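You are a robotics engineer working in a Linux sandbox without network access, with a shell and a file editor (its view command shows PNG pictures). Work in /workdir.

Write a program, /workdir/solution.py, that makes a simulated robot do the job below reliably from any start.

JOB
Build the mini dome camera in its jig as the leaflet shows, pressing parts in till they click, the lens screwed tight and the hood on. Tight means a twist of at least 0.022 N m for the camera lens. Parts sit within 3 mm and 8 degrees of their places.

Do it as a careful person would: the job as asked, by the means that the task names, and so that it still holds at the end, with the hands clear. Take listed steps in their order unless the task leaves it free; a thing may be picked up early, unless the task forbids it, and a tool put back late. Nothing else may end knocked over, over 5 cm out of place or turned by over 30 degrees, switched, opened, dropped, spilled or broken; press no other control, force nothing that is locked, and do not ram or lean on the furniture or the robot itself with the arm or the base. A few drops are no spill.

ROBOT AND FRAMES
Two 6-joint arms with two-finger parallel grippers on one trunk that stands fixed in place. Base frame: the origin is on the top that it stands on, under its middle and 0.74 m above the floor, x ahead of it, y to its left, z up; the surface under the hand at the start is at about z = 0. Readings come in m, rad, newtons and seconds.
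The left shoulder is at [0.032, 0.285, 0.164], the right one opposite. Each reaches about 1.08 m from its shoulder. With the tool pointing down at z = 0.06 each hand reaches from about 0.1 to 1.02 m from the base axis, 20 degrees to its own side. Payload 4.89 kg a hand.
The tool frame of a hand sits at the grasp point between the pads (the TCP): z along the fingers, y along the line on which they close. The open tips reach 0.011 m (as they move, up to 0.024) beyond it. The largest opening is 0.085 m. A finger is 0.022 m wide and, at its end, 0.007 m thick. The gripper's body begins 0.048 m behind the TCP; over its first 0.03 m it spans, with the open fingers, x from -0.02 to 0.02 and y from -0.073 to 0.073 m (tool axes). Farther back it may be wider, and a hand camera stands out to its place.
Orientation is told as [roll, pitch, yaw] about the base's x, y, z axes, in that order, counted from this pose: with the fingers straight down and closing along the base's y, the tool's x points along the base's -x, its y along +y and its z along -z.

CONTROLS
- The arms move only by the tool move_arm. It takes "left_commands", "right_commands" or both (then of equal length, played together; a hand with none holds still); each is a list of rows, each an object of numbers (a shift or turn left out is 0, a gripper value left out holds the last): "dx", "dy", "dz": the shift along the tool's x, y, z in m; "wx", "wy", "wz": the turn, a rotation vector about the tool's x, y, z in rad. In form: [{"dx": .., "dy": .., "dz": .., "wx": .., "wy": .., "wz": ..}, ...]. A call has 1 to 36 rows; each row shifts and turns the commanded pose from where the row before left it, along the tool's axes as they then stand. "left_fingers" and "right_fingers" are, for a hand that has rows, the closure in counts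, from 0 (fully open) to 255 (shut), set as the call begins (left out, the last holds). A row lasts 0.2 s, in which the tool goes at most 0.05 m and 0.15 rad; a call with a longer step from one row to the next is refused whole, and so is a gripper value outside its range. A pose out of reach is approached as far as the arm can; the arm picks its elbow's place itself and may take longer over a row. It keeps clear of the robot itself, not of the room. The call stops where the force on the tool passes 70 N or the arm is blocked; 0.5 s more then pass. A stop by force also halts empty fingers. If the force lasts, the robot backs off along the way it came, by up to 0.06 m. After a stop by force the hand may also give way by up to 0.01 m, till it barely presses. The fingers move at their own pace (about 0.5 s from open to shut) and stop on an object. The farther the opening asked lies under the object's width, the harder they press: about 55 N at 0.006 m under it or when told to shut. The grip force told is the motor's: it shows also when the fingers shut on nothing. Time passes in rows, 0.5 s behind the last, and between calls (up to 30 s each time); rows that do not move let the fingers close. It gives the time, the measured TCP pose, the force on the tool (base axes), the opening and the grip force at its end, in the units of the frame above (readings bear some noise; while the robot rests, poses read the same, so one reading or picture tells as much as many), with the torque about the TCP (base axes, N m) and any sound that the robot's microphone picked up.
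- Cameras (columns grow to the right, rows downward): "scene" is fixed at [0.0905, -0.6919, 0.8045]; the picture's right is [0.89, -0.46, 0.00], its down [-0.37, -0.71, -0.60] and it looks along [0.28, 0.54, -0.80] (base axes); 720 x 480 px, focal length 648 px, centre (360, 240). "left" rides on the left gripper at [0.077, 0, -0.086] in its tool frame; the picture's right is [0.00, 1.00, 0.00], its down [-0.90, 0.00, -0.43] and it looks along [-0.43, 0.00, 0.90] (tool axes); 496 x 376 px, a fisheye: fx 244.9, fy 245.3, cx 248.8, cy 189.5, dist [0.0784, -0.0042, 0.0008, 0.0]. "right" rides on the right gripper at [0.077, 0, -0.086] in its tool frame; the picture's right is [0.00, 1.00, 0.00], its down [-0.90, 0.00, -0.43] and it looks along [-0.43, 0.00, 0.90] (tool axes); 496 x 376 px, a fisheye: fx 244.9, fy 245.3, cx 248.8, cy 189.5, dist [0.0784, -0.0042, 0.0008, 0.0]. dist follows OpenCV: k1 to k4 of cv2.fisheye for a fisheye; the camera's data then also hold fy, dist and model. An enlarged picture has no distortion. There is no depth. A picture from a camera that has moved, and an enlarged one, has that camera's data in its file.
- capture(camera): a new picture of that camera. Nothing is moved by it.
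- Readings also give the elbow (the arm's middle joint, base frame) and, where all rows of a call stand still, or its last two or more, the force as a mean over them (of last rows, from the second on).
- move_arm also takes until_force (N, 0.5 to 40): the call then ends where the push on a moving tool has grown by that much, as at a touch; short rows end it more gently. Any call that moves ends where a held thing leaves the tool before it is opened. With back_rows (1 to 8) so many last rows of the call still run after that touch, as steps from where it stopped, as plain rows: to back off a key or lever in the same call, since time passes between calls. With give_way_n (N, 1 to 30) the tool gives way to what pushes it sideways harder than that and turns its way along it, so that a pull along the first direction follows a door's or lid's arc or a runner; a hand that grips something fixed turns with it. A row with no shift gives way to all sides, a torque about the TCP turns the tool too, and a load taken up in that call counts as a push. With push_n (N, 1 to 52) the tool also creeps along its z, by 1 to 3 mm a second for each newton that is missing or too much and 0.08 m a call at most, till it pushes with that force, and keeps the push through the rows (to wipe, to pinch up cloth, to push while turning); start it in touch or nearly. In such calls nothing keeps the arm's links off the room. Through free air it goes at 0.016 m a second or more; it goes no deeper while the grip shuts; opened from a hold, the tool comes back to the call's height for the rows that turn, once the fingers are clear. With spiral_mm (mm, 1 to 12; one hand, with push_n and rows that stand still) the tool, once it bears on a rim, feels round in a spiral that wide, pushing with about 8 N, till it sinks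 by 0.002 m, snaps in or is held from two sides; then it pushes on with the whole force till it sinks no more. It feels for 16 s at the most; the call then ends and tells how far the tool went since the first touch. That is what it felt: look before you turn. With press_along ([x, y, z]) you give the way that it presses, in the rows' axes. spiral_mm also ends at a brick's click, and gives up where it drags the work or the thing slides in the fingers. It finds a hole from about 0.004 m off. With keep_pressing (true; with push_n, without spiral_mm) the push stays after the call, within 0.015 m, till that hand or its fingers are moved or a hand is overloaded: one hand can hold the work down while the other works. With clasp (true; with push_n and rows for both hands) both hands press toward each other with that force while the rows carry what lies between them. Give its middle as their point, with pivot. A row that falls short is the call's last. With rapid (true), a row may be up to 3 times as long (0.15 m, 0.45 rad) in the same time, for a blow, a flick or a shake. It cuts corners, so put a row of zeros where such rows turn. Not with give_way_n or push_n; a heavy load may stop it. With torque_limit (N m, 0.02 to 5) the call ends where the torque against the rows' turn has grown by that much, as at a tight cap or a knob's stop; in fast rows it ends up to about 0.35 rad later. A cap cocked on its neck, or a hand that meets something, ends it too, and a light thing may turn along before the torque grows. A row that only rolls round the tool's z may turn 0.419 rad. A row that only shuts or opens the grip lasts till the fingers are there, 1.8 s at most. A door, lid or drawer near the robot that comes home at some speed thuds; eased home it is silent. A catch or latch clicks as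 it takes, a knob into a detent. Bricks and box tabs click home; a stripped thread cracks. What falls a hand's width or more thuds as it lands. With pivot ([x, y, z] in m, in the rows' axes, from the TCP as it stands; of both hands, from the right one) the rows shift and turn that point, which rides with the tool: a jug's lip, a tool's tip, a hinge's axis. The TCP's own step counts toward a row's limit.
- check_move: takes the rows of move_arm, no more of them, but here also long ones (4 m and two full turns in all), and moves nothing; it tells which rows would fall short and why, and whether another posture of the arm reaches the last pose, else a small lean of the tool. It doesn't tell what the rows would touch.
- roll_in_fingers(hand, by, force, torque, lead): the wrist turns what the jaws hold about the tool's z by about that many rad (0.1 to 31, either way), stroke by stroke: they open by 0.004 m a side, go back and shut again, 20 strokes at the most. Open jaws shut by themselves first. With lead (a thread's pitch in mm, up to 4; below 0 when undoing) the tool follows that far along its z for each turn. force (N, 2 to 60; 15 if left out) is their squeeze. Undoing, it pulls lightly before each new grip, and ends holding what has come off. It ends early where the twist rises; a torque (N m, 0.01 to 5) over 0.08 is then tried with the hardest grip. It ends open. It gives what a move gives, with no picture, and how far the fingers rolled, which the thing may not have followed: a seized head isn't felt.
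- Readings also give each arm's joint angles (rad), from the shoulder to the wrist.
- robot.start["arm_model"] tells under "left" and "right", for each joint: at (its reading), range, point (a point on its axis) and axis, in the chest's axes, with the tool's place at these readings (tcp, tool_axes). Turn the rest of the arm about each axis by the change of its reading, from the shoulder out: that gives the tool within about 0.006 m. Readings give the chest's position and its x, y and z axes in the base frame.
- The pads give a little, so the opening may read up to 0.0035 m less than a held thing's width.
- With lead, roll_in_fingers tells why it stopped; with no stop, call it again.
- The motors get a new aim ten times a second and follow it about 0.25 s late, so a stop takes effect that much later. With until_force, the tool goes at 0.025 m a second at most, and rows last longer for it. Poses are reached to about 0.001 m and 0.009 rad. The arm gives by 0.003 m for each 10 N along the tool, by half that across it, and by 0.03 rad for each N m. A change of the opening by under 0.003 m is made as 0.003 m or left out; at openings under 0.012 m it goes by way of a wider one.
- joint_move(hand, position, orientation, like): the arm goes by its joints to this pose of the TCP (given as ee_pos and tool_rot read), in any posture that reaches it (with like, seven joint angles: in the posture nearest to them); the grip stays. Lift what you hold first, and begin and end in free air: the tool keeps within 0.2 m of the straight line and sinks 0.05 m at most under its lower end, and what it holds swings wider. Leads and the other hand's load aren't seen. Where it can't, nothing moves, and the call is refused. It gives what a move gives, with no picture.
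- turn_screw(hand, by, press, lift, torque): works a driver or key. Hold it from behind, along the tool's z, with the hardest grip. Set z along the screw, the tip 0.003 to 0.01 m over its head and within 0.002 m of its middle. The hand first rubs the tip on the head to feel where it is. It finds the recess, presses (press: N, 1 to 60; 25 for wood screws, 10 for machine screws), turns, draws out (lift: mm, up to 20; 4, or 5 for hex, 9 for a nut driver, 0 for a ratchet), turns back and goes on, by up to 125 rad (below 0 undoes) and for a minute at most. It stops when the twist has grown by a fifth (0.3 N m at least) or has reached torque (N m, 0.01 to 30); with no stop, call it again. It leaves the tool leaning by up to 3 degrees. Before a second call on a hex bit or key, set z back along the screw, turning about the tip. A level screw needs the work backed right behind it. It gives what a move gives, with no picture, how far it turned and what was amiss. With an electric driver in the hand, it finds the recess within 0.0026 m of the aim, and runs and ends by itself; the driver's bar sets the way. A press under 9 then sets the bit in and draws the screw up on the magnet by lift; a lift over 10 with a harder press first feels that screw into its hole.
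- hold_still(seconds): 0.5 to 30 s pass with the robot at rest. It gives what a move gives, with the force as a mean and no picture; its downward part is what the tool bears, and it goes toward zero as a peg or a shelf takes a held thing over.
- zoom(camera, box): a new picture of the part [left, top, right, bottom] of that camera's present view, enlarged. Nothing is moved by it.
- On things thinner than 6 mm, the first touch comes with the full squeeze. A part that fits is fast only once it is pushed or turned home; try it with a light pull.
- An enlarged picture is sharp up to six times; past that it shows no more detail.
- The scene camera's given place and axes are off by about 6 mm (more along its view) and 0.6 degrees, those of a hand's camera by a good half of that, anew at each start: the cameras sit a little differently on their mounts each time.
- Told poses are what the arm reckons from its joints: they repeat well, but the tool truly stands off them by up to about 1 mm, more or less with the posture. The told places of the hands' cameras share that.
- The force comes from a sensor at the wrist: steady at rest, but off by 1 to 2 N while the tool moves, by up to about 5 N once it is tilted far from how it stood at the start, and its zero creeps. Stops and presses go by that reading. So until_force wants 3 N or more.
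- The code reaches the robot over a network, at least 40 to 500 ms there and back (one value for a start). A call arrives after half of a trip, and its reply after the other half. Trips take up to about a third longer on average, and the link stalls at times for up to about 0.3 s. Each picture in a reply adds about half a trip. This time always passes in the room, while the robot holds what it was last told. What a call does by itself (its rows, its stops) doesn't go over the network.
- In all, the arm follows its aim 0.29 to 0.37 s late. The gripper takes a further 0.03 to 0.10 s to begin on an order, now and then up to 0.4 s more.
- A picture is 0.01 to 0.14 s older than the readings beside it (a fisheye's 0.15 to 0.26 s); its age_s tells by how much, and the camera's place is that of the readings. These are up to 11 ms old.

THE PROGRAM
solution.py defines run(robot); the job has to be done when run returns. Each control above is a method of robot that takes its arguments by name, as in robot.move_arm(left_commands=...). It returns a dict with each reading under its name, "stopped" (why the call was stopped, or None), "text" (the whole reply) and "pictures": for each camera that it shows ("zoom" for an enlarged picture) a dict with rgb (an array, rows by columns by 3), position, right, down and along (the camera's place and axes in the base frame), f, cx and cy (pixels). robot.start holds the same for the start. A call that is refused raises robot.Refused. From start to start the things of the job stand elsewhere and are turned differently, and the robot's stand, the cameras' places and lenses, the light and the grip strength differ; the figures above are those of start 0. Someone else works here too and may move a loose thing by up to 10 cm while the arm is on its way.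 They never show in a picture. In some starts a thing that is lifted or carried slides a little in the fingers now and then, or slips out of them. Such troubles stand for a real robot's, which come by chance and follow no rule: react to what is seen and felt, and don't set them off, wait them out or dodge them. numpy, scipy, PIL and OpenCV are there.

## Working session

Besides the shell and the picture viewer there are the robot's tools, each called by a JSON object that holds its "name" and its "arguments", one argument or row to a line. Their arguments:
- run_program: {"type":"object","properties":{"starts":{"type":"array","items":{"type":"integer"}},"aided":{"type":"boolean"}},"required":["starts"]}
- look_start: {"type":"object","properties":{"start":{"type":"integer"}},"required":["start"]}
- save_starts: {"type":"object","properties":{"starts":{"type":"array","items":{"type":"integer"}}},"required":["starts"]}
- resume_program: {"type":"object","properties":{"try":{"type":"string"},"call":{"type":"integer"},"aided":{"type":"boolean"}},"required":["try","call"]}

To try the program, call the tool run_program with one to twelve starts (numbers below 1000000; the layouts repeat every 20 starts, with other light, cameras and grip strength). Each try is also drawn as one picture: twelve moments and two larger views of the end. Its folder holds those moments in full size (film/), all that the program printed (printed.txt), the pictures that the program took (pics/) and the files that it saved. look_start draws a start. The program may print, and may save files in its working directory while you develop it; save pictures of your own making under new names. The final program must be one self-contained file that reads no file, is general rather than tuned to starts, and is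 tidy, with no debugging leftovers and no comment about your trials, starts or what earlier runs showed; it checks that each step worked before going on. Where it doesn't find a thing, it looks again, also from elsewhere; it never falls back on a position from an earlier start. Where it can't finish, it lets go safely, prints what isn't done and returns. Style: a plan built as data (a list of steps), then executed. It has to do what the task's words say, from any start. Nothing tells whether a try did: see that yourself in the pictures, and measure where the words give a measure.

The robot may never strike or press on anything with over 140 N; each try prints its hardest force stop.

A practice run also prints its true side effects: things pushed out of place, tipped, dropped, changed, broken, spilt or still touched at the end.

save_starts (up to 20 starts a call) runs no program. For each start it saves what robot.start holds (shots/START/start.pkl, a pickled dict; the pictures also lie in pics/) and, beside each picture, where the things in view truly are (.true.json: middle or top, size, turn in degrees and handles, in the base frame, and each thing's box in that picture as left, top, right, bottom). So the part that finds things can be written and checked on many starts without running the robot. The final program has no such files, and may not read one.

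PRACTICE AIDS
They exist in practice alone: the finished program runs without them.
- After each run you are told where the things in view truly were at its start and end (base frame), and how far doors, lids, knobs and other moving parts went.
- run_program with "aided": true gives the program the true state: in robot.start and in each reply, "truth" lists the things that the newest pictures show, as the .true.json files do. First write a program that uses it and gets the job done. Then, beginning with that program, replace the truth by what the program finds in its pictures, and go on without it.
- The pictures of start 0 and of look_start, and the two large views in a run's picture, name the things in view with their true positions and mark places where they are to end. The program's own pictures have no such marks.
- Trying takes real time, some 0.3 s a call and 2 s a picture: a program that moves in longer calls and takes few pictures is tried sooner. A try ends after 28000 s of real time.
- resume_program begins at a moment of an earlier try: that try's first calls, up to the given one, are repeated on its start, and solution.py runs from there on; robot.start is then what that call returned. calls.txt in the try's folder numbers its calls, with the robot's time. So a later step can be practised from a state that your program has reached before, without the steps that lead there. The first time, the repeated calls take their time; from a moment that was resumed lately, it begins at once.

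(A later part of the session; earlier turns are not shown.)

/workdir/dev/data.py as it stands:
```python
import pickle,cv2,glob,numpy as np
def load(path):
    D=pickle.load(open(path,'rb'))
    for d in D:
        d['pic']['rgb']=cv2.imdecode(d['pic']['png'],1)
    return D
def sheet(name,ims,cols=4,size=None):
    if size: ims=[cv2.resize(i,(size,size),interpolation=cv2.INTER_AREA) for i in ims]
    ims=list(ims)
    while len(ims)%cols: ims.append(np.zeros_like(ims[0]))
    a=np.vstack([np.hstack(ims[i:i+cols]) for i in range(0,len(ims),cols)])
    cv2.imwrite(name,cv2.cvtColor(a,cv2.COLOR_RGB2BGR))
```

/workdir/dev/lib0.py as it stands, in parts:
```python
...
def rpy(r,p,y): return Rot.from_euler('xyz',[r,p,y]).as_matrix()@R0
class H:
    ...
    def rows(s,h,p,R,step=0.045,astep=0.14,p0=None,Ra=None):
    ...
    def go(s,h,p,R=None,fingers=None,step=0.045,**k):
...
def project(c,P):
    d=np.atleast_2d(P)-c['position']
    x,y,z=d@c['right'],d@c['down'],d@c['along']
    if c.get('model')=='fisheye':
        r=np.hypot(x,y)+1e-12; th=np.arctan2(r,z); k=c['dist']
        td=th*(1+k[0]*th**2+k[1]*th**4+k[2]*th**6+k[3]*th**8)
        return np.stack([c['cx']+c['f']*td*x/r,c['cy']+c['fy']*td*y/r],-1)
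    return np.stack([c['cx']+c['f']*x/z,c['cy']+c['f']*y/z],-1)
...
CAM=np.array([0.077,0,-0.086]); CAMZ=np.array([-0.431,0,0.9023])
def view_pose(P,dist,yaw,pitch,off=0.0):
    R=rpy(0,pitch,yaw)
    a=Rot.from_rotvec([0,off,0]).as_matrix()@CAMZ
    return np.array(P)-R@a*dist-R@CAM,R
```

View /workdir/pics/a.png

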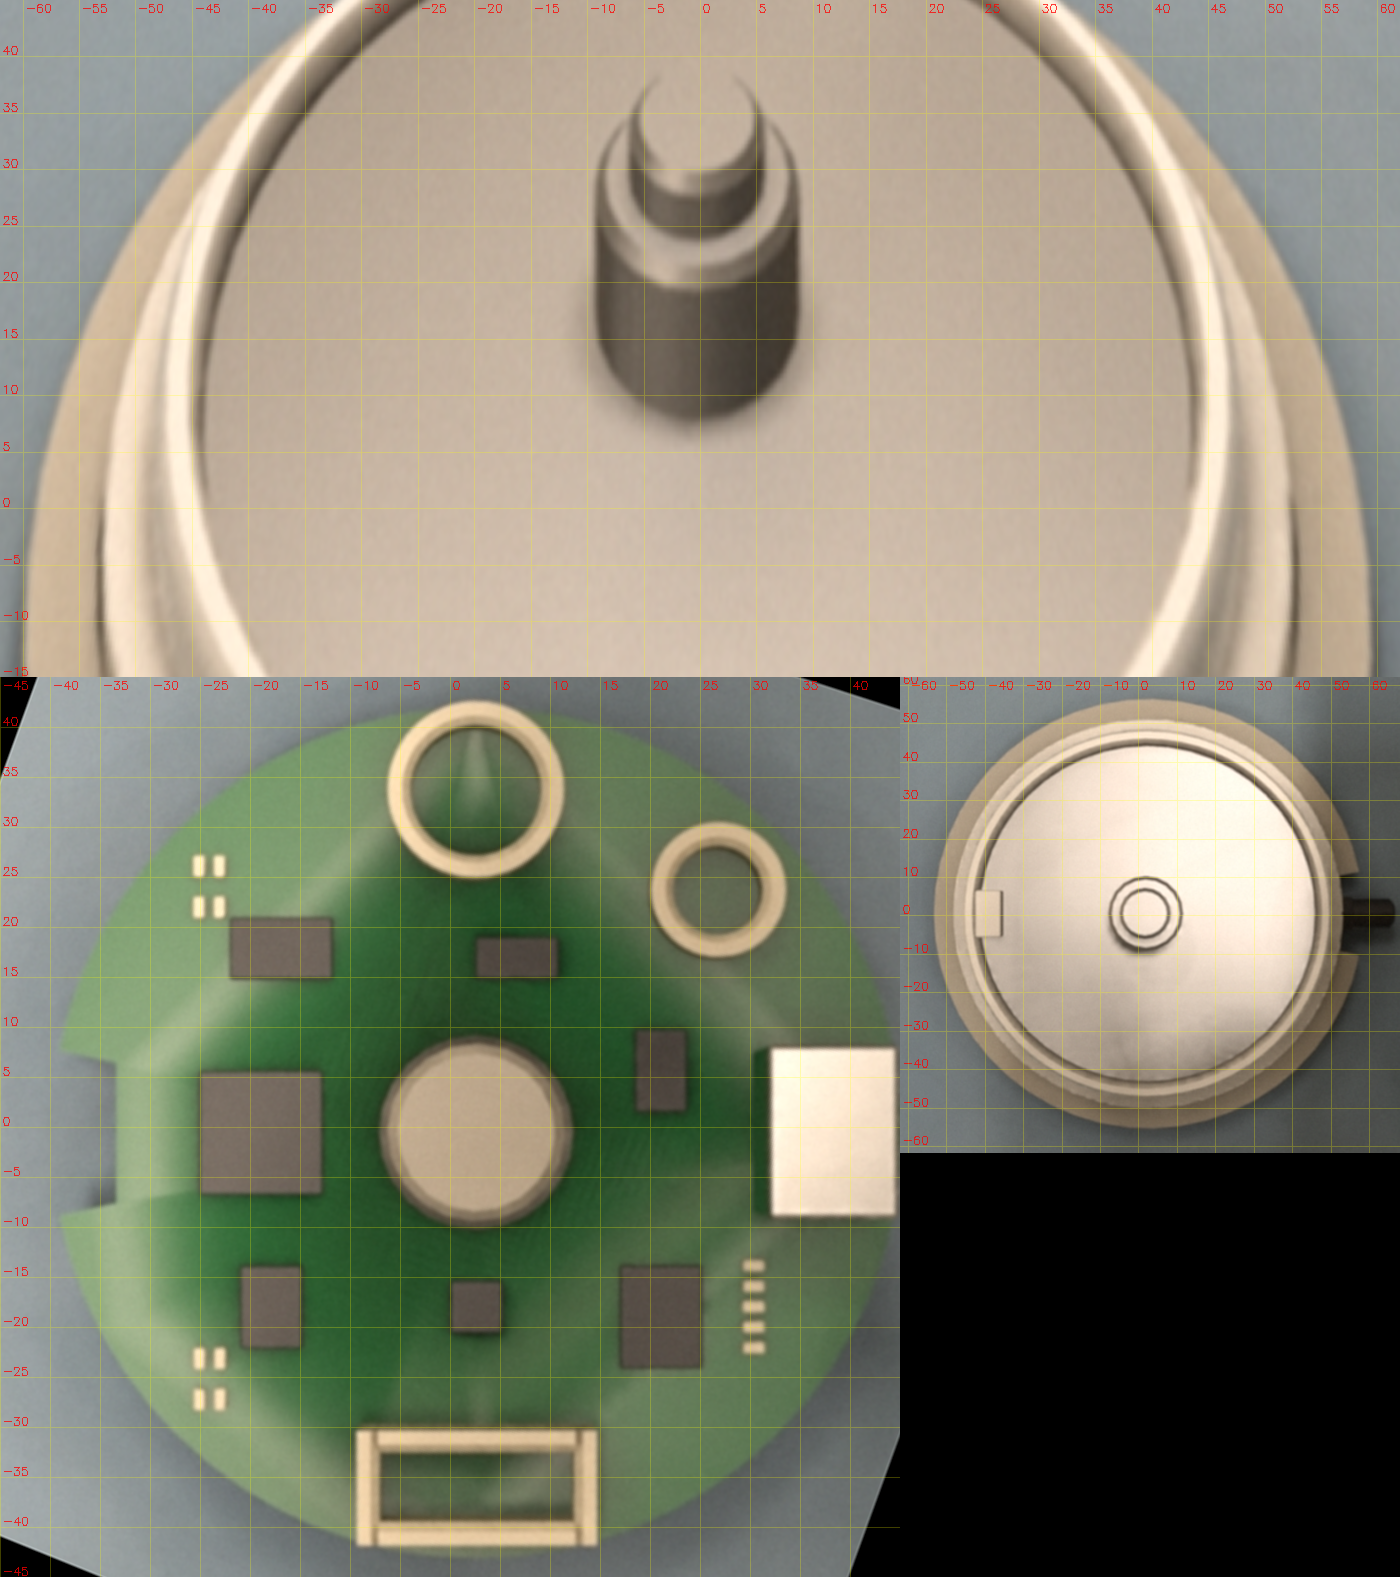

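```bash
cd /workdir/dev; cat > a_geometry.py <<'E'
"""Builds the mini dome camera in its jig, as its leaflet shows."""
from dataclasses import dataclass

import cv2
import numpy as np
from scipy.spatial import cKDTree
from scipy.spatial.transform import Rotation

MM = 0.001
X, Y, Z = np.eye(3)


# ---------------------------------------------------------------- poses (4 x 4 matrices)

def turn(vector):
    return Rotation.from_rotvec(vector).as_matrix()


def pose(position=(0, 0, 0), rotation=np.eye(3)):
    result = np.eye(4)
    result[:3, :3], result[:3, 3] = rotation, position
    return result


def spin(angle, axis=Z):
    return pose(rotation=turn(angle * np.asarray(axis)))


def inverse(a):
    return pose(-a[:3, :3].T @ a[:3, 3], a[:3, :3].T)


def apply(a, points):
    return np.asarray(points) @ a[:3, :3].T + a[:3, 3]


def unit(v):
    return v / (np.linalg.norm(v, axis=-1, keepdims=True) + 1e-12)


def turn_between(a, b):
    """The rotation vector, in base axes, that turns pose a into pose b."""
    return Rotation.from_matrix(b[:3, :3] @ a[:3, :3].T).as_rotvec()


def distance(a, b):
    return float(np.linalg.norm(a[:3, 3] - b[:3, 3]))


def angle_between(u, v):
    return float(np.arccos(np.clip(unit(u) @ unit(v), -1, 1)))


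def shortest_turn(u, v):
    """The rotation matrix that takes direction u to direction v the shortest way."""
    axis = np.cross(u, v)
    if np.linalg.norm(axis) < 1e-9:
        axis = np.cross(u, X if abs(u[0]) < 0.9 else Y)
    return turn(unit(axis) * angle_between(u, v))


def nudged(a, step):
    """Pose a, shifted by step[:3] and turned about its own origin by step[3:], in base axes."""
    return pose(a[:3, 3] + step[:3], turn(step[3:]) @ a[:3, :3])


def shifted(a, offset):
    return pose(a[:3, 3] + offset, a[:3, :3])


# ---------------------------------------------------------------- shapes (drawn in mm)

def circle(radius, z, at=(0, 0), count=48):
    angles = np.arange(count) * 2 * np.pi / count
    return np.stack([at[0] + radius * np.cos(angles), at[1] + radius * np.sin(angles), np.full(count, z)], 1)


def rectangle(length, width, z, at=(0, 0)):
    corners = np.array([[1, 1], [-1, 1], [-1, -1], [1, -1]]) * [length / 2, width / 2] + at
    return np.c_[corners, np.full(4, z)]


def loft(loops, paint, place=np.eye(4)):
    """A solid skinned over loops that run up its outside; paint names one colour, or one a band."""
    paints = [paint] * len(loops) if isinstance(paint, str) else paint
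    return apply(place, np.array(loops, float)) * MM, paints


def lathe(profile, paint, at=(0, 0), count=48, place=np.eye(4)):
    return loft([circle(r, z, at, count) for r, z in profile], paint, place)


def block(length, width, low, high, paint, at=(0, 0), place=np.eye(4)):
    sizes = [(0, 0, low), (length, width, low), (length, width, high), (0, 0, high)]
    return loft([rectangle(*size, at) for size in sizes], paint, place)


def rod(radius, low, high, paint, at=(0, 0), count=24, place=np.eye(4)):
    return lathe([(0, low), (radius, low), (radius, high), (0, high)], paint, at, count, place)


def tube(outer, inner, low, high, paint, at=(0, 0), count=48):
    return lathe([(inner, low), (outer, low), (outer, high), (inner, high)], paint, at, count)


def frame(outer, inner, low, high, paint, at=(0, 0)):
    sizes = [(*inner, low), (*outer, low), (*outer, high), (*inner, high)]
    return loft([rectangle(*size, at) for size in sizes], paint)


class Shape:
    """Solids as four-sided faces, with the edges between them and a cloud of surface points."""

    def __init__(self, *solids):
        quads, paints, edges, sides = [], [], [], []
        for loops, paint in solids:
            onward = np.roll(loops, -1, 1)
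            above = np.roll(loops, -1, 0)
            number = len(paints) + np.arange(loops.size // 3).reshape(loops.shape[:2])
            quads.append(np.stack([loops, onward, np.roll(onward, -1, 0), above], 2).reshape(-1, 4, 3))
            paints += list(np.repeat(paint, loops.shape[1]))
            for end, axis in ((onward, 0), (above, 1)):
                edges.append(np.stack([loops, end], 2).reshape(-1, 2, 3))
                sides.append(np.stack([number, np.roll(number, 1, axis)], 2).reshape(-1, 2))
        quads, paints, edges, sides = np.vstack(quads), np.array(paints), np.vstack(edges), np.vstack(sides)
        normals = np.cross(quads[:, 2] - quads[:, 0], quads[:, 3] - quads[:, 1])
        areas = np.linalg.norm(normals, axis=1) / 2
        real = areas > 1e-11
        keep = real[sides].all(1) & (np.linalg.norm(edges[:, 1] - edges[:, 0], axis=1) > 1e-6)
        self.edges, self.sides = edges[keep], (np.cumsum(real) - 1)[sides[keep]]
        self.quads, self.paints, self.areas, self.normals = quads[real], paints[real], areas[real], unit(normals[real])
        one, other = self.sides.T
        self.crease = ((self.normals[one] * self.normals[other]).sum(1) < 0.8) | (self.paints[one] != self.paints[other])
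        corners = self.quads.reshape(-1, 3)
        self.middle = (corners.min(0) + corners.max(0)) / 2
        self.radius = np.linalg.norm(corners - self.middle, axis=1).max()
        self.corners = np.unique(corners.round(5), axis=0)

    def scatter(self, count):
        """Evenly strewn surface points, and the face that each lies on."""
        order = np.arange(count) + 0.5
        faces = np.searchsorted(np.cumsum(self.areas), order / count * self.areas.sum())
        u, v = (order * 0.7548777 % 1)[:, None], (order * 0.5698403 % 1)[:, None]
        a, b, c, d = self.quads[faces].transpose(1, 0, 2)
        return (a + u * (b - a)) * (1 - v) + (d + u * (c - d)) * v, faces

    def cloud(self, spacing=1.5 * MM):
        points = np.vstack([self.corners, self.scatter(int(2 * self.areas.sum() / spacing ** 2))[0]])
        return points[np.unique(np.round(points / spacing), axis=0, return_index=True)[1]]

    def faces_toward(self, place, eye):
        local = apply(inverse(place), eye)
        return ((local - self.quads[:, 0]) * self.normals).sum(1) > 0


def in_sight(points, eye, bodies):
    """Which of the points the eye sees past the bodies, given as (shape, pose) pairs."""
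    seen = np.ones(len(points), bool)
    rays = unit(points - eye).astype(np.float32)
    ranges = np.linalg.norm(points - eye, axis=1)
    for shape, place in bodies:
        middle = apply(place, shape.middle) - eye
        near = np.flatnonzero(seen & (np.linalg.norm(np.cross(rays, middle), axis=1) < shape.radius))
        if not len(near):
            continue
        front = shape.faces_toward(place, eye)
        quads = apply(place, shape.quads[front]) - eye
        normals = shape.normals[front] @ place[:3, :3].T
        walls = unit(np.cross(quads, np.roll(quads, -1, 1))).astype(np.float32)
        within = rays[near] @ walls[:, 0].T <= 1e-6
        for side in (1, 2, 3):
            within &= rays[near] @ walls[:, side].T <= 1e-6
        ray, face = np.nonzero(within)
        ray = near[ray]
        slope = np.minimum((rays[ray] * normals[face]).sum(1), -1e-6)
        depth = (quads[face, 0] * normals[face]).sum(1) / slope
        seen[ray[(ranges[ray] - depth) * -slope > 0.12 * MM]] = False
    return seen


def outline(shape, place, eye, spacing):
    """Points, in the shape's frame, along its creases and its silhouette, with their directions."""
    front = shape.faces_toward(place, eye)[shape.sides]
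    edges = shape.edges[(front[:, 0] != front[:, 1]) | (shape.crease & front.any(1))]
    spans = edges[:, 1] - edges[:, 0]
    sight = unit(apply(inverse(place), eye) - edges[:, 0])
    lengths = np.linalg.norm(np.cross(spans, sight), axis=1)
    ends = np.cumsum(lengths)
    marks = np.arange(spacing / 2, ends[-1], spacing)
    which = np.searchsorted(ends, marks)
    share = (ends[which] - marks) / lengths[which]
    return edges[which, 1] - share[:, None] * spans[which], unit(spans[which])
E
cat > c_view.py <<'E'


# ---------------------------------------------------------------- pictures and fitting shapes to them

def sample(image, pixels):
    """The image's values at pixel positions, given as an array (rows, columns, 2)."""
    pixels = pixels.astype(np.float32) - 0.5
    return cv2.remap(image, pixels[..., 0], pixels[..., 1], cv2.INTER_LINEAR, borderMode=cv2.BORDER_REPLICATE)


class View:
    """An enlarged picture of a hand camera, with the bodies that stood in its way."""

    def __init__(self, picture, mount, bodies=()):
        axes = np.array([picture["right"], picture["down"], picture["along"]]).T
        self.told = pose(picture["position"], Rotation.from_matrix(axes).as_matrix())
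        self.camera = self.told @ mount
        self.focal, self.centre = picture["f"], np.array([picture["cx"], picture["cy"]])
        self.rgb = np.ascontiguousarray(picture["rgb"])
        self.size = np.array(self.rgb.shape[1::-1])
        self.bodies = list(bodies)
        self.tone = cv2.GaussianBlur(np.sqrt(self.rgb.astype(np.float32) + 4), (0, 0), 1.0)
        self.grain = float(np.median(np.linalg.norm(np.diff(self.tone, axis=0), axis=2))) + 0.004

    @property
    def eye(self):
        return self.camera[:3, 3]

    def project(self, points, camera=None):
        local = apply(inverse(self.camera if camera is None else camera), points)
        return self.centre + self.focal * local[..., :2] / local[..., 2:]

    def on_level(self, pixels, z):
        """Where the rays through these pixels meet the level z."""
        flat = (np.asarray(pixels, float) - self.centre) / self.focal
        rays = np.concatenate([flat, np.ones_like(flat[..., :1])], -1) @ self.camera[:3, :3].T
        return self.eye + rays * (z - self.eye[2]) / rays[..., 2:]

    def covers(self, pixels, margin=3):
        return ((pixels > margin) & (pixels < self.size - margin)).all(-1)

    def pixel_size(self, point):
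        return float((point - self.eye) @ self.camera[:3, 2]) / self.focal

    def edges_of(self, shape, place, count, others=()):
        """Visible outline points of a shape (its own frame), their pixels and their normals there."""
        points, directions = outline(shape, place, self.eye, 2 * np.pi * shape.radius / count)
        world = apply(place, points)
        pixels = self.project(world)
        keep = self.covers(pixels)
        keep[keep] = in_sight(world[keep], self.eye, [*self.bodies, *others, (shape, place)])
        along = unit(self.project(apply(place, points + 1e-4 * directions)) - pixels)
        return points[keep], pixels[keep], along[keep][:, ::-1] * [1, -1]

    def nearest_edges(self, pixels, normals, reach):
        """For each outline point: how far along its normal the picture has an edge, and how clear it is."""
        steps = np.arange(-np.ceil(reach) - 2, np.ceil(reach) + 2.1, 0.5)
        line = pixels[:, None] + steps[:, None] * normals[:, None]
        aside = (normals[:, ::-1] * [1.5, -1.5])[:, None]
        tones = (sample(self.tone, line - aside) + sample(self.tone, line) + sample(self.tone, line + aside)) / 3
        slope = np.linalg.norm(tones[:, 2:] - tones[:, :-2], axis=2)
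        before, here, after = slope[:, :-2], slope[:, 1:-1], slope[:, 2:]
        offsets = steps[2:-2]
        clearness = here ** 2 / (here ** 2 + (4 * self.grain) ** 2)
        merit = ((here >= before) & (here > after)) * clearness * here ** 0.4 * np.exp(-(offsets / reach) ** 2)
        best = np.arange(len(pixels)), merit.argmax(1)
        bend = np.minimum(before[best] - 2 * here[best] + after[best], -1e-9)
        found = offsets[best[1]] + np.clip(0.25 * (before[best] - after[best]) / bend, -0.5, 0.5)
        return found, clearness[best] * (merit[best] > 0)


def adjust(shape, views, arrange, spreads, reaches, others=(), count=110):
    """Finds the values for which arrange(values) -> (pose, cameras) lays the shape on the pictures' edges.

    spreads tells how far each value is expected to lie from zero. Also gives the share of the outline that is met.
    """
    values, spreads, support = np.zeros(len(spreads)), np.asarray(spreads, float), 0.0
    for reach in reaches:
        place, cameras = arrange(values)
        pairs = []
        for number, (view, camera) in enumerate(zip(views, cameras)):
            view.camera = camera
            points, pixels, normals = view.edges_of(shape, place, count, others)
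            if len(points):
                found, clearness = view.nearest_edges(pixels, normals, reach)
                pairs.append((number, points, normals, (pixels * normals).sum(1) + found, clearness))
        if not pairs:
            return values, 0.0

        def misses(trial):
            place, cameras = arrange(trial)
            return np.concatenate([(views[n].project(apply(place, points), cameras[n]) * normals).sum(1) - aim
                                   for n, points, normals, aim, _ in pairs])

        clearness = np.concatenate([pair[-1] for pair in pairs])
        miss = misses(values)
        slopes = np.stack([(misses(values + 1e-5 * row) - miss) / 1e-5 for row in np.eye(len(values))], 1)
        step = np.zeros(len(values))
        for _ in range(4):
            weights = 0.1 * clearness / (1 + ((miss + slopes @ step) / (0.3 * reach)) ** 2)
            step = -np.linalg.solve(slopes.T @ (weights[:, None] * slopes) + np.diag(spreads ** -2),
                                    slopes.T @ (weights * miss) + values / spreads ** 2)
        values = values + step
        support = float(np.mean(clearness * np.exp(-((miss + slopes @ step) / 1.5) ** 2)))
    for view, camera in zip(views, arrange(values)[1]):
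        view.camera = camera
    return values, support


def refine(shape, place, views, spreads, reaches=(8, 5, 3, 2, 2), others=()):
    """The pose near the given one that fits the pictures best, and how well it does."""
    centred, cameras = place @ pose(shape.middle), [view.camera for view in views]

    def arrange(values):
        return nudged(centred, values) @ pose(-shape.middle), cameras

    values, support = adjust(shape, views, arrange, spreads, reaches, others)
    return arrange(values)[0], support
E
cat > tools.py <<'E'
import sys,json,glob
exec(open('/workdir/dev/a_geometry.py').read()); exec(open('/workdir/dev/c_view.py').read())
from data import *
def overlay(view,bodies,scale=1,gamma=0.7,count=260,crop=None):
    im=(255*(view.rgb/255.)**gamma).astype(np.uint8)
    im=cv2.resize(im,None,fx=scale,fy=scale,interpolation=cv2.INTER_CUBIC)
    allp=[]
    for k,(s,p) in enumerate(bodies):
        pts,pix,nr=view.edges_of(s,p,count,[b for j,b in enumerate(bodies) if j!=k]); allp.append(pix)
        for q in pix: cv2.circle(im,tuple(int(round((a*scale-0.5)*16)) for a in q),10,[(0,255,0),(255,0,255),(255,255,0),(0,255,255)][k%4],-1,cv2.LINE_AA,4)
    if crop and len(allp[0]):
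        lo,hi=allp[0].min(0),allp[0].max(0); c=(lo+hi)/2*scale; h=int(max(hi-lo)*scale*crop/2)+6
        im=cv2.getRectSubPix(im,(2*h,2*h),tuple(map(float,c)))
    return im[::-1,::-1]
E
cat > fitdims.py <<'E'
from tools import *
class Par:
    """model(p): p(v) marks a free dimension"""
    def __init__(s,fn):
        s.fn=fn; s.init=[]; s.names=[]
        def p(v,name):
            if name not in s.names: s.names.append(name); s.init.append(v)
            return s.init[s.names.index(name)]
        fn(p); s.val=np.array(s.init,float); s.init=np.array(s.init,float)
    def shape(s,val=None):
        val=s.val if val is None else val
        return s.fn(lambda v,name: val[s.names.index(name)])
def bundle(par,groups,mounts,reaches,posespread,freemount=False,dimspread=1.0,count=200):
    """groups: list of dict(place,views=[(view,mountkey)])"""
    keys=sorted(mounts)
    for reach in reaches:
        sh=par.shape(); nd=len(par.val); nm=6*len(keys) if freemount else 0
        n=nd+nm+6*len(groups); J=[];R=[];W=[]
        dE=[(par.shape(par.val+1e-3*e).edges-sh.edges)/1e-3 for e in np.eye(nd)]
        mid=sh.edges.mean(1)
        for gi,g in enumerate(groups):
            for v,k in g['views']:
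                v.camera=v.told@mounts[k]
                pts,pix,nr=v.edges_of(sh,g['place'],count,g.get('others',()))
                if len(pts)<5: continue
                d=sh.edges[:,1]-sh.edges[:,0]; t=np.clip(((pts[:,None]-sh.edges[:,0])*d).sum(2)/(d*d).sum(1),0,1)
                e=np.linalg.norm(sh.edges[:,0]+t[...,None]*d-pts[:,None],axis=2).argmin(1); t=t[np.arange(len(e)),e][:,None]
                f,c=v.nearest_edges(pix,nr,reach); j=np.zeros((len(pts),n))
                pr=lambda P,pl,cam: ((v.project(apply(pl,P),cam)-pix)*nr).sum(1)
                for i in range(nd): j[:,i]=pr(pts+1e-3*(dE[i][e,0]*(1-t)+dE[i][e,1]*t),g['place'],v.camera)/1e-3
                for i in range(6):
                    st=np.eye(6)[i]*1e-6
                    j[:,nd+nm+6*gi+i]=pr(pts,nudged(g['place'],st),v.camera)/1e-6
                    if freemount: j[:,nd+6*keys.index(k)+i]=pr(pts,g['place'],v.told@nudged(mounts[k],st))/1e-6
                J.append(j);R.append(-f);W.append(c)
        J=np.vstack(J);R=np.concatenate(R);W=np.concatenate(W)
        sp=np.r_[np.full(nd,dimspread),np.tile([.004]*3+[.008]*3,nm//6),np.tile(posespread,len(groups))]
        cur=np.r_[par.val-par.init,np.zeros(n-nd)]
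        st=np.zeros(n)
        for _ in range(5):
            w=0.1*W/(1+((R+J@st)/(0.3*reach))**2)
            st=-np.linalg.solve(J.T@(w[:,None]*J)+np.diag(sp**-2.),J.T@(w*R)+cur/sp**2)
        par.val=par.val+st[:nd]
        if freemount:
            for i,k in enumerate(keys): mounts[k]=nudged(mounts[k],st[nd+6*i:nd+6*i+6])
        for gi,g in enumerate(groups): g['place']=nudged(g['place'],st[nd+nm+6*gi:nd+nm+6*gi+6])
    print('support',np.mean(W*np.exp(-((R+J@st)/1.5)**2)).round(3),' '.join(f'{a}={b:.2f}' for a,b in zip(par.names,par.val)))
E
cat > fit_base.py <<'E'
from fitdims import *
import pickle
def base(p):
    return Shape(
      tube(p(55.5,'jo'),p(50.6,'ji'),0,p(6,'jz'),'cream'),
      lathe([(0,0),(p(50,'fr'),0),(p(50,'fr'),p(10,'fz')),(p(46.2,'ro'),p(10,'fz')),(p(46.2,'ro'),p(17,'rz1')),(p(45.5,'ro2'),p(18,'rz')),(p(43.5,'ri'),p(18,'rz')),(p(43,'ri2'),p(15,'floor')),(0,p(15,'floor'))],'white'),
      lathe([(0,10),(p(9,'pr'),10),(p(9,'pr'),p(25,'pz1')),(p(8,'pr2'),p(26,'pz')),(p(6,'ur'),p(26,'pz')),(p(6,'ur'),p(30,'uz')),(p(5,'ur2'),31),(0,31)],'metal',count=24),
      block(p(7,'tl'),p(12,'tw'),10,p(17.5,'tz'),'white',at=(p(-40.5,'tx'),0)),
      rod(p(3.5,'gr'),45,p(64,'gl'),'dark',place=pose([0,0,p(5,'gz')],turn(np.pi/2*Y))))
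if __name__=='__main__':
    par=Par(base); mounts={}; groups=[]
    for s in (1,2,12,16):
        D=load(f'../runs/006_start{s}/data.pkl'); C=np.array(D[0]['truth']['mini dome base']['centre'])
        for h in ('left','right'):
            mounts[s,h]=np.eye(4)
            vs=[(View(d['pic'],np.eye(4)),(s,h)) for d in D if d['hand']==h and d['tag']=='mini dome base']
            vs+=[(View(d['pic'],np.eye(4)),(s,h)) for d in D if d['hand']==h and d['tag']=='survey'][:1]
            groups.append(dict(place=pose([C[0]-0.007,C[1],0.008]),views=vs,key=(s,h)))
    bundle(par,groups,mounts,[25,20,15,12,10,8],[.003,.003,1e-5,1e-5,1e-5,.01],True,dimspread=0.001)
    bundle(par,groups,mounts,[8,6,5,4,3,3,2,2],[.003,.003,1e-5,1e-5,1e-5,.01],True,dimspread=2)
    for g in groups: print(g['key'],(g['place'][:3,3]*1000).round(2),turn_between(np.eye(4),g['place']).round(4),(mounts[g['key']][:3,3]*1000).round(2),turn_between(np.eye(4),mounts[g['key']]).round(4))
    sheet('../pics/a.png',[overlay(groups[i]['views'][k][0],[(par.shape(),groups[i]['place'])],2) for i,k in((1,0),(7,1))],2)
    pickle.dump(mounts,open('mounts006.pkl','wb'))
E
time python3 fit_base.py
```

```text
support 0.355 jo=55.50 ji=50.60 jz=6.00 fr=50.00 fz=10.00 ro=46.20 rz1=17.00 ro2=45.50 rz=18.00 ri=43.50 ri2=43.00 floor=15.00 pr=9.00 pz1=25.00 pr2=8.00 pz=26.00 ur=6.00 uz=30.00 ur2=5.00 tl=7.00 tw=12.00 tz=17.50 tx=-40.50 gr=3.50 gl=64.00 gz=5.00
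support 0.547 jo=55.14 ji=49.73 jz=1.63 fr=49.54 fz=6.37 ro=45.49 rz1=13.43 ro2=44.99 rz=14.35 ri=42.84 ri2=42.52 floor=13.36 pr=8.75 pz1=23.24 pr2=8.40 pz=23.93 ur=5.45 uz=29.98 ur2=5.29 tl=6.80 tw=11.78 tz=14.88 tx=-39.64 gr=3.72 gl=64.04 gz=2.80
(1, 'left') [243.84 -19.82   8.  ] [-0.     -0.     -0.0569] [  7.55 -11.11   3.66] [-0.0457 -0.0422  0.0385]
(1, 'right') [244.44 -20.07   8.  ] [-0.      0.      0.0738] [-10.33 -10.63  -2.19] [-0.0625  0.0466 -0.0552]
(2, 'left') [295.9  -69.56   8.  ] [-0.      0.     -0.0714] [ 10.39 -12.41  -1.68] [-0.0553 -0.0529  0.0543]
(2, 'right') [295.23 -70.39   8.  ] [0.     0.     0.1093] [-16.12 -16.63   8.  ] [-0.0817  0.074  -0.0783]
(12, 'left') [ 244.57 -169.05    8.  ] [-0.      0.      0.0555] [-2.05  3.16  1.51] [ 0.0173  0.0066 -0.0261]
(12, 'right') [ 245.93 -169.53    8.  ] [-0.    0.    0.08] [-10.92 -13.93   5.96] [-0.06    0.0522 -0.0605]
(16, 'left') [295.35  29.84   8.  ] [ 0.      0.     -0.0805] [ 12.28 -14.54   8.76] [-0.0593 -0.0695  0.0623]
(16, 'right') [295.3   29.39   8.  ] [0.     0.     0.0714] [ -9.15 -10.6    8.88] [-0.0598  0.0487 -0.0496]
real	0m52.778s
user	1m35.894s
sys	0m4.991s
```

View /workdir/pics/a.png

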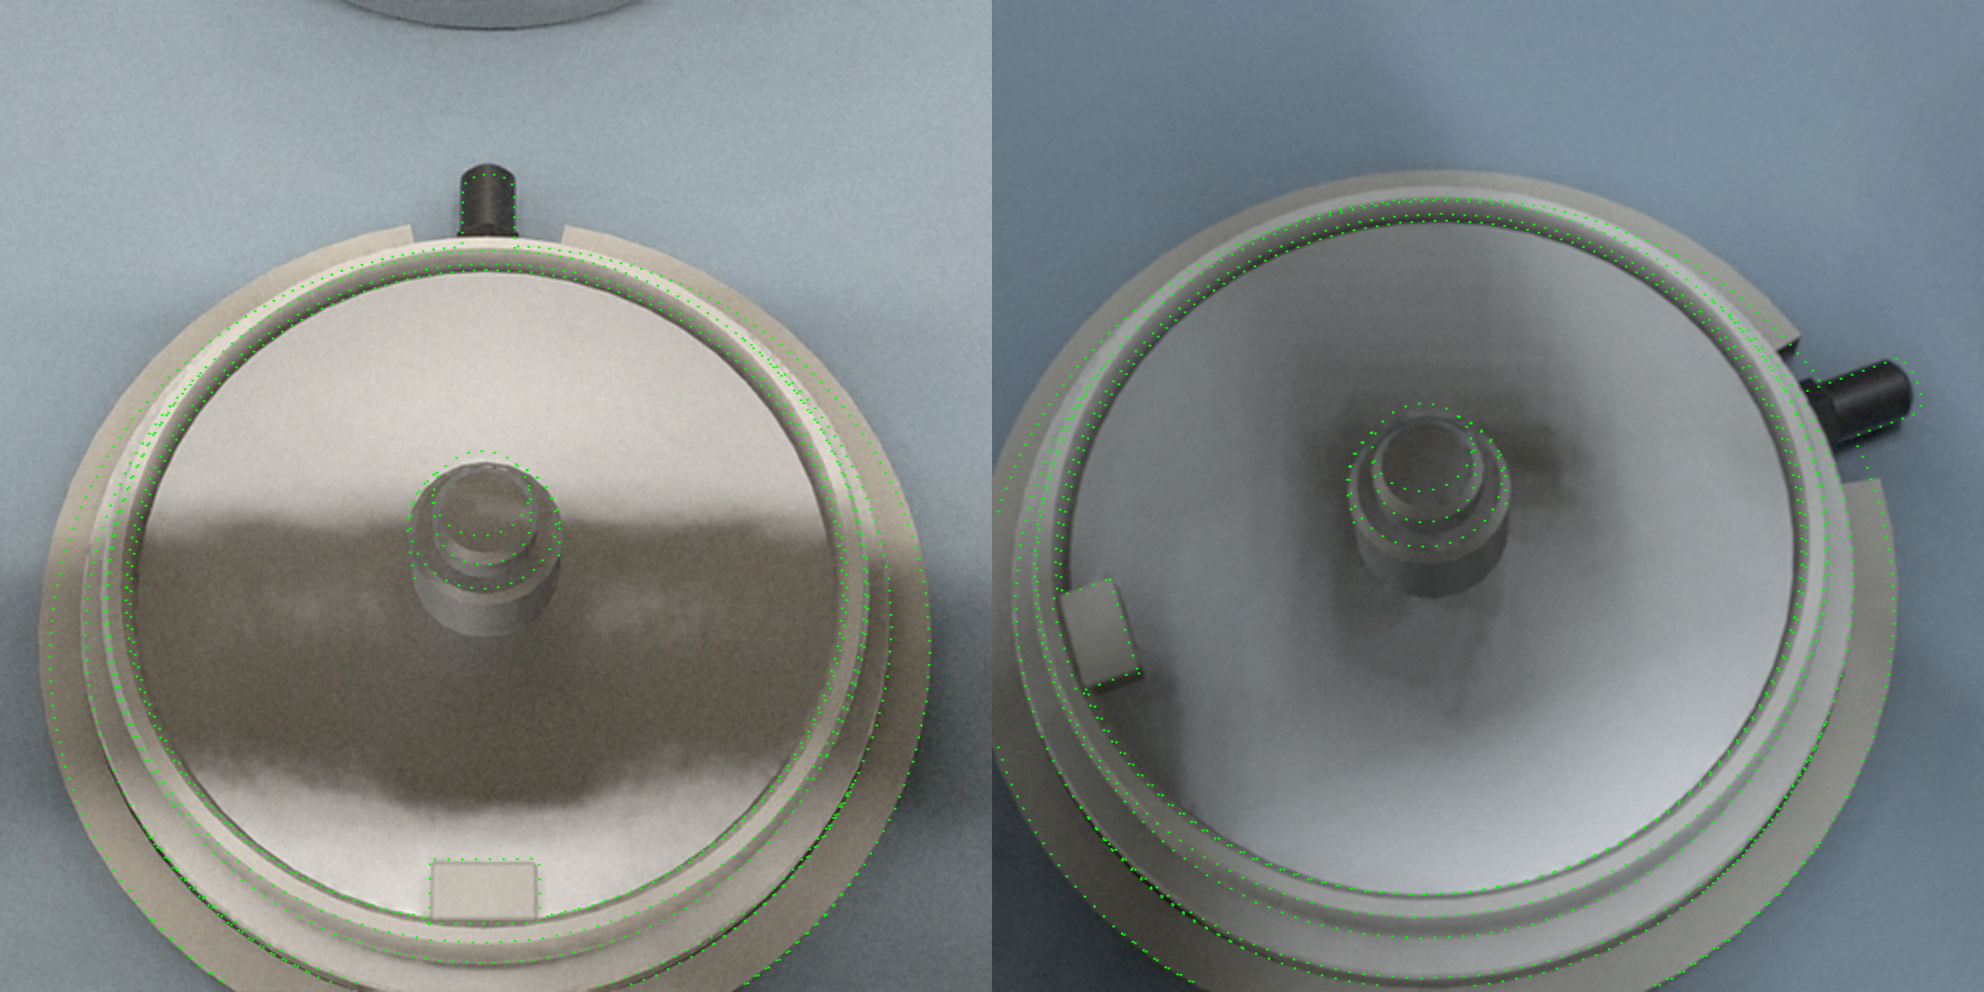

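```bash
cd /workdir
cat dev/lib0.py > solution.py; cat >> solution.py <<'E'
import pickle,io,contextlib
def run(robot):
    with open('log.txt','w') as f, contextlib.redirect_stdout(f): run2(robot)
def run2(robot):
    h=H(robot); out=[]
    T={t['name']:t for t in robot.start['truth']}
    def upd(r):
        for t in r.get('truth',[]): T[t['name']]=t
    PARK={'left':[0.55,0.5,0.40],'right':[0.55,-0.5,0.40]}
    def cam_of(hand):
        p,R=h.pose(hand)
        return dict(position=p+R@CAM,right=R[:,1],down=R@[-0.9023,0,-0.431],along=R@CAMZ,f=244.9,fy=245.3,cx=248.8,cy=189.5,dist=[0.0784,-0.0042,0.0008,0],model='fisheye')
    def shot(tag,hand,P,half):
        u,v=project(cam_of(hand),P)[0]
        u=np.clip(u,half,496-half); v=np.clip(v,half,376-half)
        r=robot.zoom(camera=hand,box=[int(u-half),int(v-half),int(u+half),int(v+half)]); upd(r)
        c=dict(r['pictures']['zoom']); c['png']=cv2.imencode('.png',c.pop('rgb'))[1]
        out.append(dict(tag=tag,hand=hand,pic=c,read={k:v for k,v in h.last.items() if k not in('pictures','text','truth')},truth=dict(T)))
    for hand in PARK:
        p,_=h.pose(hand); h.go(hand,[p[0],p[1],0.40])
    h.go('right',PARK['right'])
    # gripper pictures: the right camera looks at the left hand
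    for yaw in (0,np.pi/2):
        h.go('left',[0.40,0.15,0.25],rpy(0,0,yaw))
        p,R=view_pose([0.40,0.15,0.30],0.35,np.pi/2,-1.12,0.0); h.go('right',p,R)
        for f in ((255,) if yaw==0 else (255,150,0)):
            h.last=robot.move_arm(left_commands=[{},{},{},{}],left_fingers=f); shot('grip','right',[0.40,0.15,0.30],72)
    h.go('left',[0.40,0.3,0.35],rpy(0,0,0)); h.go('left',PARK['left']); h.go('right',[0.35,-0.2,0.3],rpy(0,0,0))
    hood=np.array(T['mini dome hood']['centre'])
    for hand,other,sg,names in (('right','left',1,['mini dome base','round circuit board','sealing ring','mini dome hood','power module','microphone','speaker']),('left','right',-1,['mini dome base','pan ring','image sensor','camera lens','infrared lamp ring','dome liner','camera eyeball'])):
        h.go(other,h.pose(other)[0]*[1,1,0]+[0,0,0.36],rpy(0,0,0)); h.go(other,PARK[other])
        for n in names:
            if n not in T: continue
            P=np.array(T[n]['centre']); sz=max(T[n]['size'])
            if n=='mini dome base': P[0]-=0.007
            views=[(0.0,0.2,0.22),(sg*1.2,-0.3,0.22),(sg*1.5,-0.85,0.26)]
            if n=='mini dome base': views+=[(-sg*1.2,0,0.2),(0,-0.2,0.3)]
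            for yaw,pitch,d in views:
                for dy in (0,-0.25,0.25,-0.5,0.5,-0.8):
                    p,R=view_pose(P,d,yaw+sg*dy,pitch,0.0); c=p+R@CAM
                    if any(np.linalg.norm((q-hood)[:2])<0.13 and q[2]<0.125 for q in (p,c,(p+c)/2)) or max(p[0],c[0])>0.53: continue
                    ck=robot.check_move(**{hand+'_commands':h.rows(hand,p,R)[:36]})
                    if 'short' not in ck['text']: break
                else: continue
                h.go(hand,h.pose(hand)[0]*[1,1,0]+[0,0,0.17]); h.go(hand,[p[0],p[1],max(p[2],0.17)],R); h.go(hand,p,R)
                shot(n,hand,P,max(245*(sz*0.56+0.003)/d,36))
    print(ck)
    pickle.dump(out,open('data.pkl','wb'))
E
```

```text
(no output)
```

{"name": "run_program", "arguments": {
  "starts": [9],
  "aided": true
}}

```text
start 9: the program ran to its end; ended at 278 s after 241 calls; force stops 0; side effects: none; picture: runs/007_start9/film.png
truly, at the start (base frame, m): sealing ring middle [0.42, 0.265, 0.018], turned -90.0 degrees; infrared lamp ring middle [0.4, -0.2, 0.021], turned -90.0 degrees; dome liner middle [0.469, -0.267, 0.022], turned -173.0 degrees; round circuit board middle [0.42, 0.13, 0.025], turned -70.0 degrees; power module middle [0.493, 0.23, 0.011], turned 137.0 degrees; speaker middle [0.303, 0.323, 0.015], turned 125.0 degrees; microphone middle [0.323, 0.116, 0.012], turned -177.0 degrees; pan ring middle [0.345, -0.131, 0.024], turned -80.0 degrees; camera eyeball middle [0.451, -0.352, 0.022], turned 97.0 degrees; image sensor middle [0.4, -0.13, 0.017], turned -78.0 degrees; camera lens middle [0.441, -0.123, 0.016], turned -166.0 degrees; mini dome hood middle [0.44, -0.02, 0.047], turned -90.0 degrees; dome leaflet middle [0.623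, -0.086, 0.133], turned -89.0 degrees; dome kit board middle [0.355, -0.02, 0.011], turned -90.0 degrees; mini dome base middle [0.302, -0.02, 0.024], turned -90.0 degrees
truly, at the end (base frame, m): sealing ring middle [0.42, 0.265, 0.018], turned -90.0 degrees; infrared lamp ring middle [0.4, -0.2, 0.021], turned -90.0 degrees; dome liner middle [0.469, -0.267, 0.022], turned -173.0 degrees; round circuit board middle [0.42, 0.13, 0.025], turned -70.0 degrees; power module middle [0.493, 0.23, 0.011], turned 137.0 degrees; speaker middle [0.303, 0.323, 0.015], turned 125.0 degrees; microphone middle [0.323, 0.115, 0.012], turned -88.0 degrees; pan ring middle [0.252, -0.127, 0.024], turned -70.0 degrees; camera eyeball middle [0.451, -0.352, 0.022], turned 97.0 degrees; image sensor middle [0.4, -0.13, 0.017], turned -78.0 degrees; camera lens middle [0.441, -0.123, 0.016], turned -166.0 degrees; mini dome hood middle [0.44, -0.02, 0.047], turned -90.0 degrees; dome kit board middle [0.355, -0.02, 0.011], turned -90.0 degrees; mini dome base middle [0.302, -0.02, 0.024], turned -90.0 degrees; dome leaflet middle [0.623, -0.086, 0.133], turned -89.0 degrees
```

```bash
cd /workdir/dev; tail -1 ../runs/007_start9/log.txt; python3 -c "
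from data import *
D=load('../runs/007_start9/data.pkl')
print([(i,d['tag'][-6:],d['hand'][0],round(float(d['pic']['along'][2]),2)) for i,d in enumerate(D)])
g=lambda a:(255*(a/255.)**0.7).astype('uint8')[::-1,::-1]
sheet('../pics/a.png',[g(d['pic']['rgb']) for d in D if d['tag']!='grip' and d['pic']['along'][2]>-0.4],4)
"
```

```text
{'stopped': None, 'text': 'every row is in reach', 'every row is in reach': '', 'truth': [{'name': 'sealing ring', 'centre': [0.42, 0.265, 0.018], 'size': [0.099, 0.099, 0.003], 'yaw': -90.0, 'tilt': 0, 'foot_top_z': [0.016, 0.019]}, {'name': 'infrared lamp ring', 'centre': [0.4, -0.2, 0.021], 'size': [0.031, 0.031, 0.006], 'yaw': -90.0, 'tilt': 0, 'foot_top_z': [0.018, 0.024]}, {'name': 'dome liner', 'centre': [0.469, -0.267, 0.022], 'size': [0.053, 0.053, 0.027], 'yaw': -173.0, 'tilt': 0, 'foot_top_z': [0.008, 0.035]}, {'name': 'round circuit board', 'centre': [0.42, 0.13, 0.025], 'size': [0.082, 0.082, 0.014], 'yaw': -70.0, 'tilt': 0, 'foot_top_z': [0.018, 0.032]}, {'name': 'power module', 'centre': [0.493, 0.23, 0.011], 'size': [0.006, 0.02, 0.017], 'yaw': 137.0, 'tilt': 90, 'foot_top_z': [0.008, 0.014]}, {'name': 'speaker', 'centre': [0.303, 0.323, 0.015], 'size': [0.012, 0.012, 0.013], 'yaw': 125.0, 'tilt': 0, 'foot_top_z': [0.008, 0.021]}, {'name': 'microphone', 'centre': [0.323, 0.115, 0.012], 'size': [0.008, 0.008, 0.014], 'yaw': -88.0, 'tilt': 90, 'foot_top_z': [0.007, 0.017]}, {'name': 'pan ring', 'centre': [0.252, -0.127, 0.024], 'size': [0.052, 0.052, 0.031], 'yaw': -70.0, 'tilt': 0, 'foot_top_z': [0.008, 0.039]}, {'name': 'camera eyeball', 'centre': [0.451, -0.352, 0.022], 'size': [0.047, 0.038, 0.029], 'yaw': 97.0, 'tilt': 0, 'foot_top_z': [0.008, 0.037]}, {'name': 'image sensor', 'centre': [0.4, -0.13, 0.017], 'size': [0.017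, 0.017, 0.017], 'yaw': -78.0, 'tilt': 0, 'foot_top_z': [0.008, 0.025]}, {'name': 'camera lens', 'centre': [0.441, -0.123, 0.016], 'size': [0.017, 0.017, 0.016], 'yaw': -166.0, 'tilt': 0, 'foot_top_z': [0.008, 0.024]}, {'name': 'mini dome hood', 'centre': [0.44, -0.02, 0.047], 'size': [0.099, 0.099, 0.077], 'yaw': -90.0, 'tilt': 0, 'foot_top_z': [0.008, 0.085]}, {'name': 'dome leaflet', 'centre': [0.623, -0.086, 0.133], 'size': [0.42, 0.193, 0.265], 'yaw': -89.0, 'tilt': 0, 'foot_top_z': [0.0, 0.265]}, {'name': 'dome kit board', 'centre': [0.355, -0.02, 0.011], 'size': [0.72, 0.3, 0.022], 'yaw': -90.0, 'tilt': 0, 'foot_top_z': [0.0, 0.022]}, {'name': 'mini dome base', 'centre': [0.302, -0.02, 0.024], 'size': [0.1, 0.114, 0.031], 'yaw': -90.0, 'tilt': 0, 'foot_top_z': [0.008, 0.039]}], 'pictures': {}}
[(0, 'grip', 'r', -0.01), (1, 'grip', 'r', -0.01), (2, 'grip', 'r', -0.01), (3, 'grip', 'r', -0.01), (4, 'e base', 'r', -0.97), (5, 'e base', 'r', -0.73), (6, 'e base', 'r', -0.27), (7, 'e base', 'r', -0.91), (8, 'e base', 'r', -0.8), (9, ' board', 'r', -0.97), (10, ' board', 'r', -0.74), (11, ' board', 'r', -0.27), (12, 'g ring', 'r', -0.97), (13, 'g ring', 'r', -0.73), (14, 'g ring', 'r', -0.27), (15, 'e hood', 'r', -0.97), (16, 'e hood', 'r', -0.74), (17, 'e hood', 'r', -0.27), (18, 'module', 'r', -0.97), (19, 'module', 'r', -0.74), (20, 'module', 'r', -0.27), (21, 'ophone', 'r', -0.97), (22, 'ophone', 'r', -0.74), (23, 'ophone', 'r', -0.27), (24, 'peaker', 'r', -0.97), (25, 'peaker', 'r', -0.73), (26, 'peaker', 'r', -0.27), (27, 'e base', 'l', -0.97), (28, 'e base', 'l', -0.74), (29, 'e base', 'l', -0.27), (30, 'e base', 'l', -0.9), (31, 'e base', 'l', -0.8), (32, 'n ring', 'l', -0.97), (33, 'n ring', 'l', -0.74), (34, 'n ring', 'l', -0.27), (35, 'sensor', 'l', -0.97), (36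, 'sensor', 'l', -0.27), (37, 'a lens', 'l', -0.97), (38, 'p ring', 'l', -0.97), (39, 'p ring', 'l', -0.73), (40, 'p ring', 'l', -0.27), (41, ' liner', 'l', -0.97), (42, ' liner', 'l', -0.73), (43, ' liner', 'l', -0.28), (44, 'yeball', 'l', -0.97), (45, 'yeball', 'l', -0.74), (46, 'yeball', 'l', -0.27)]
```

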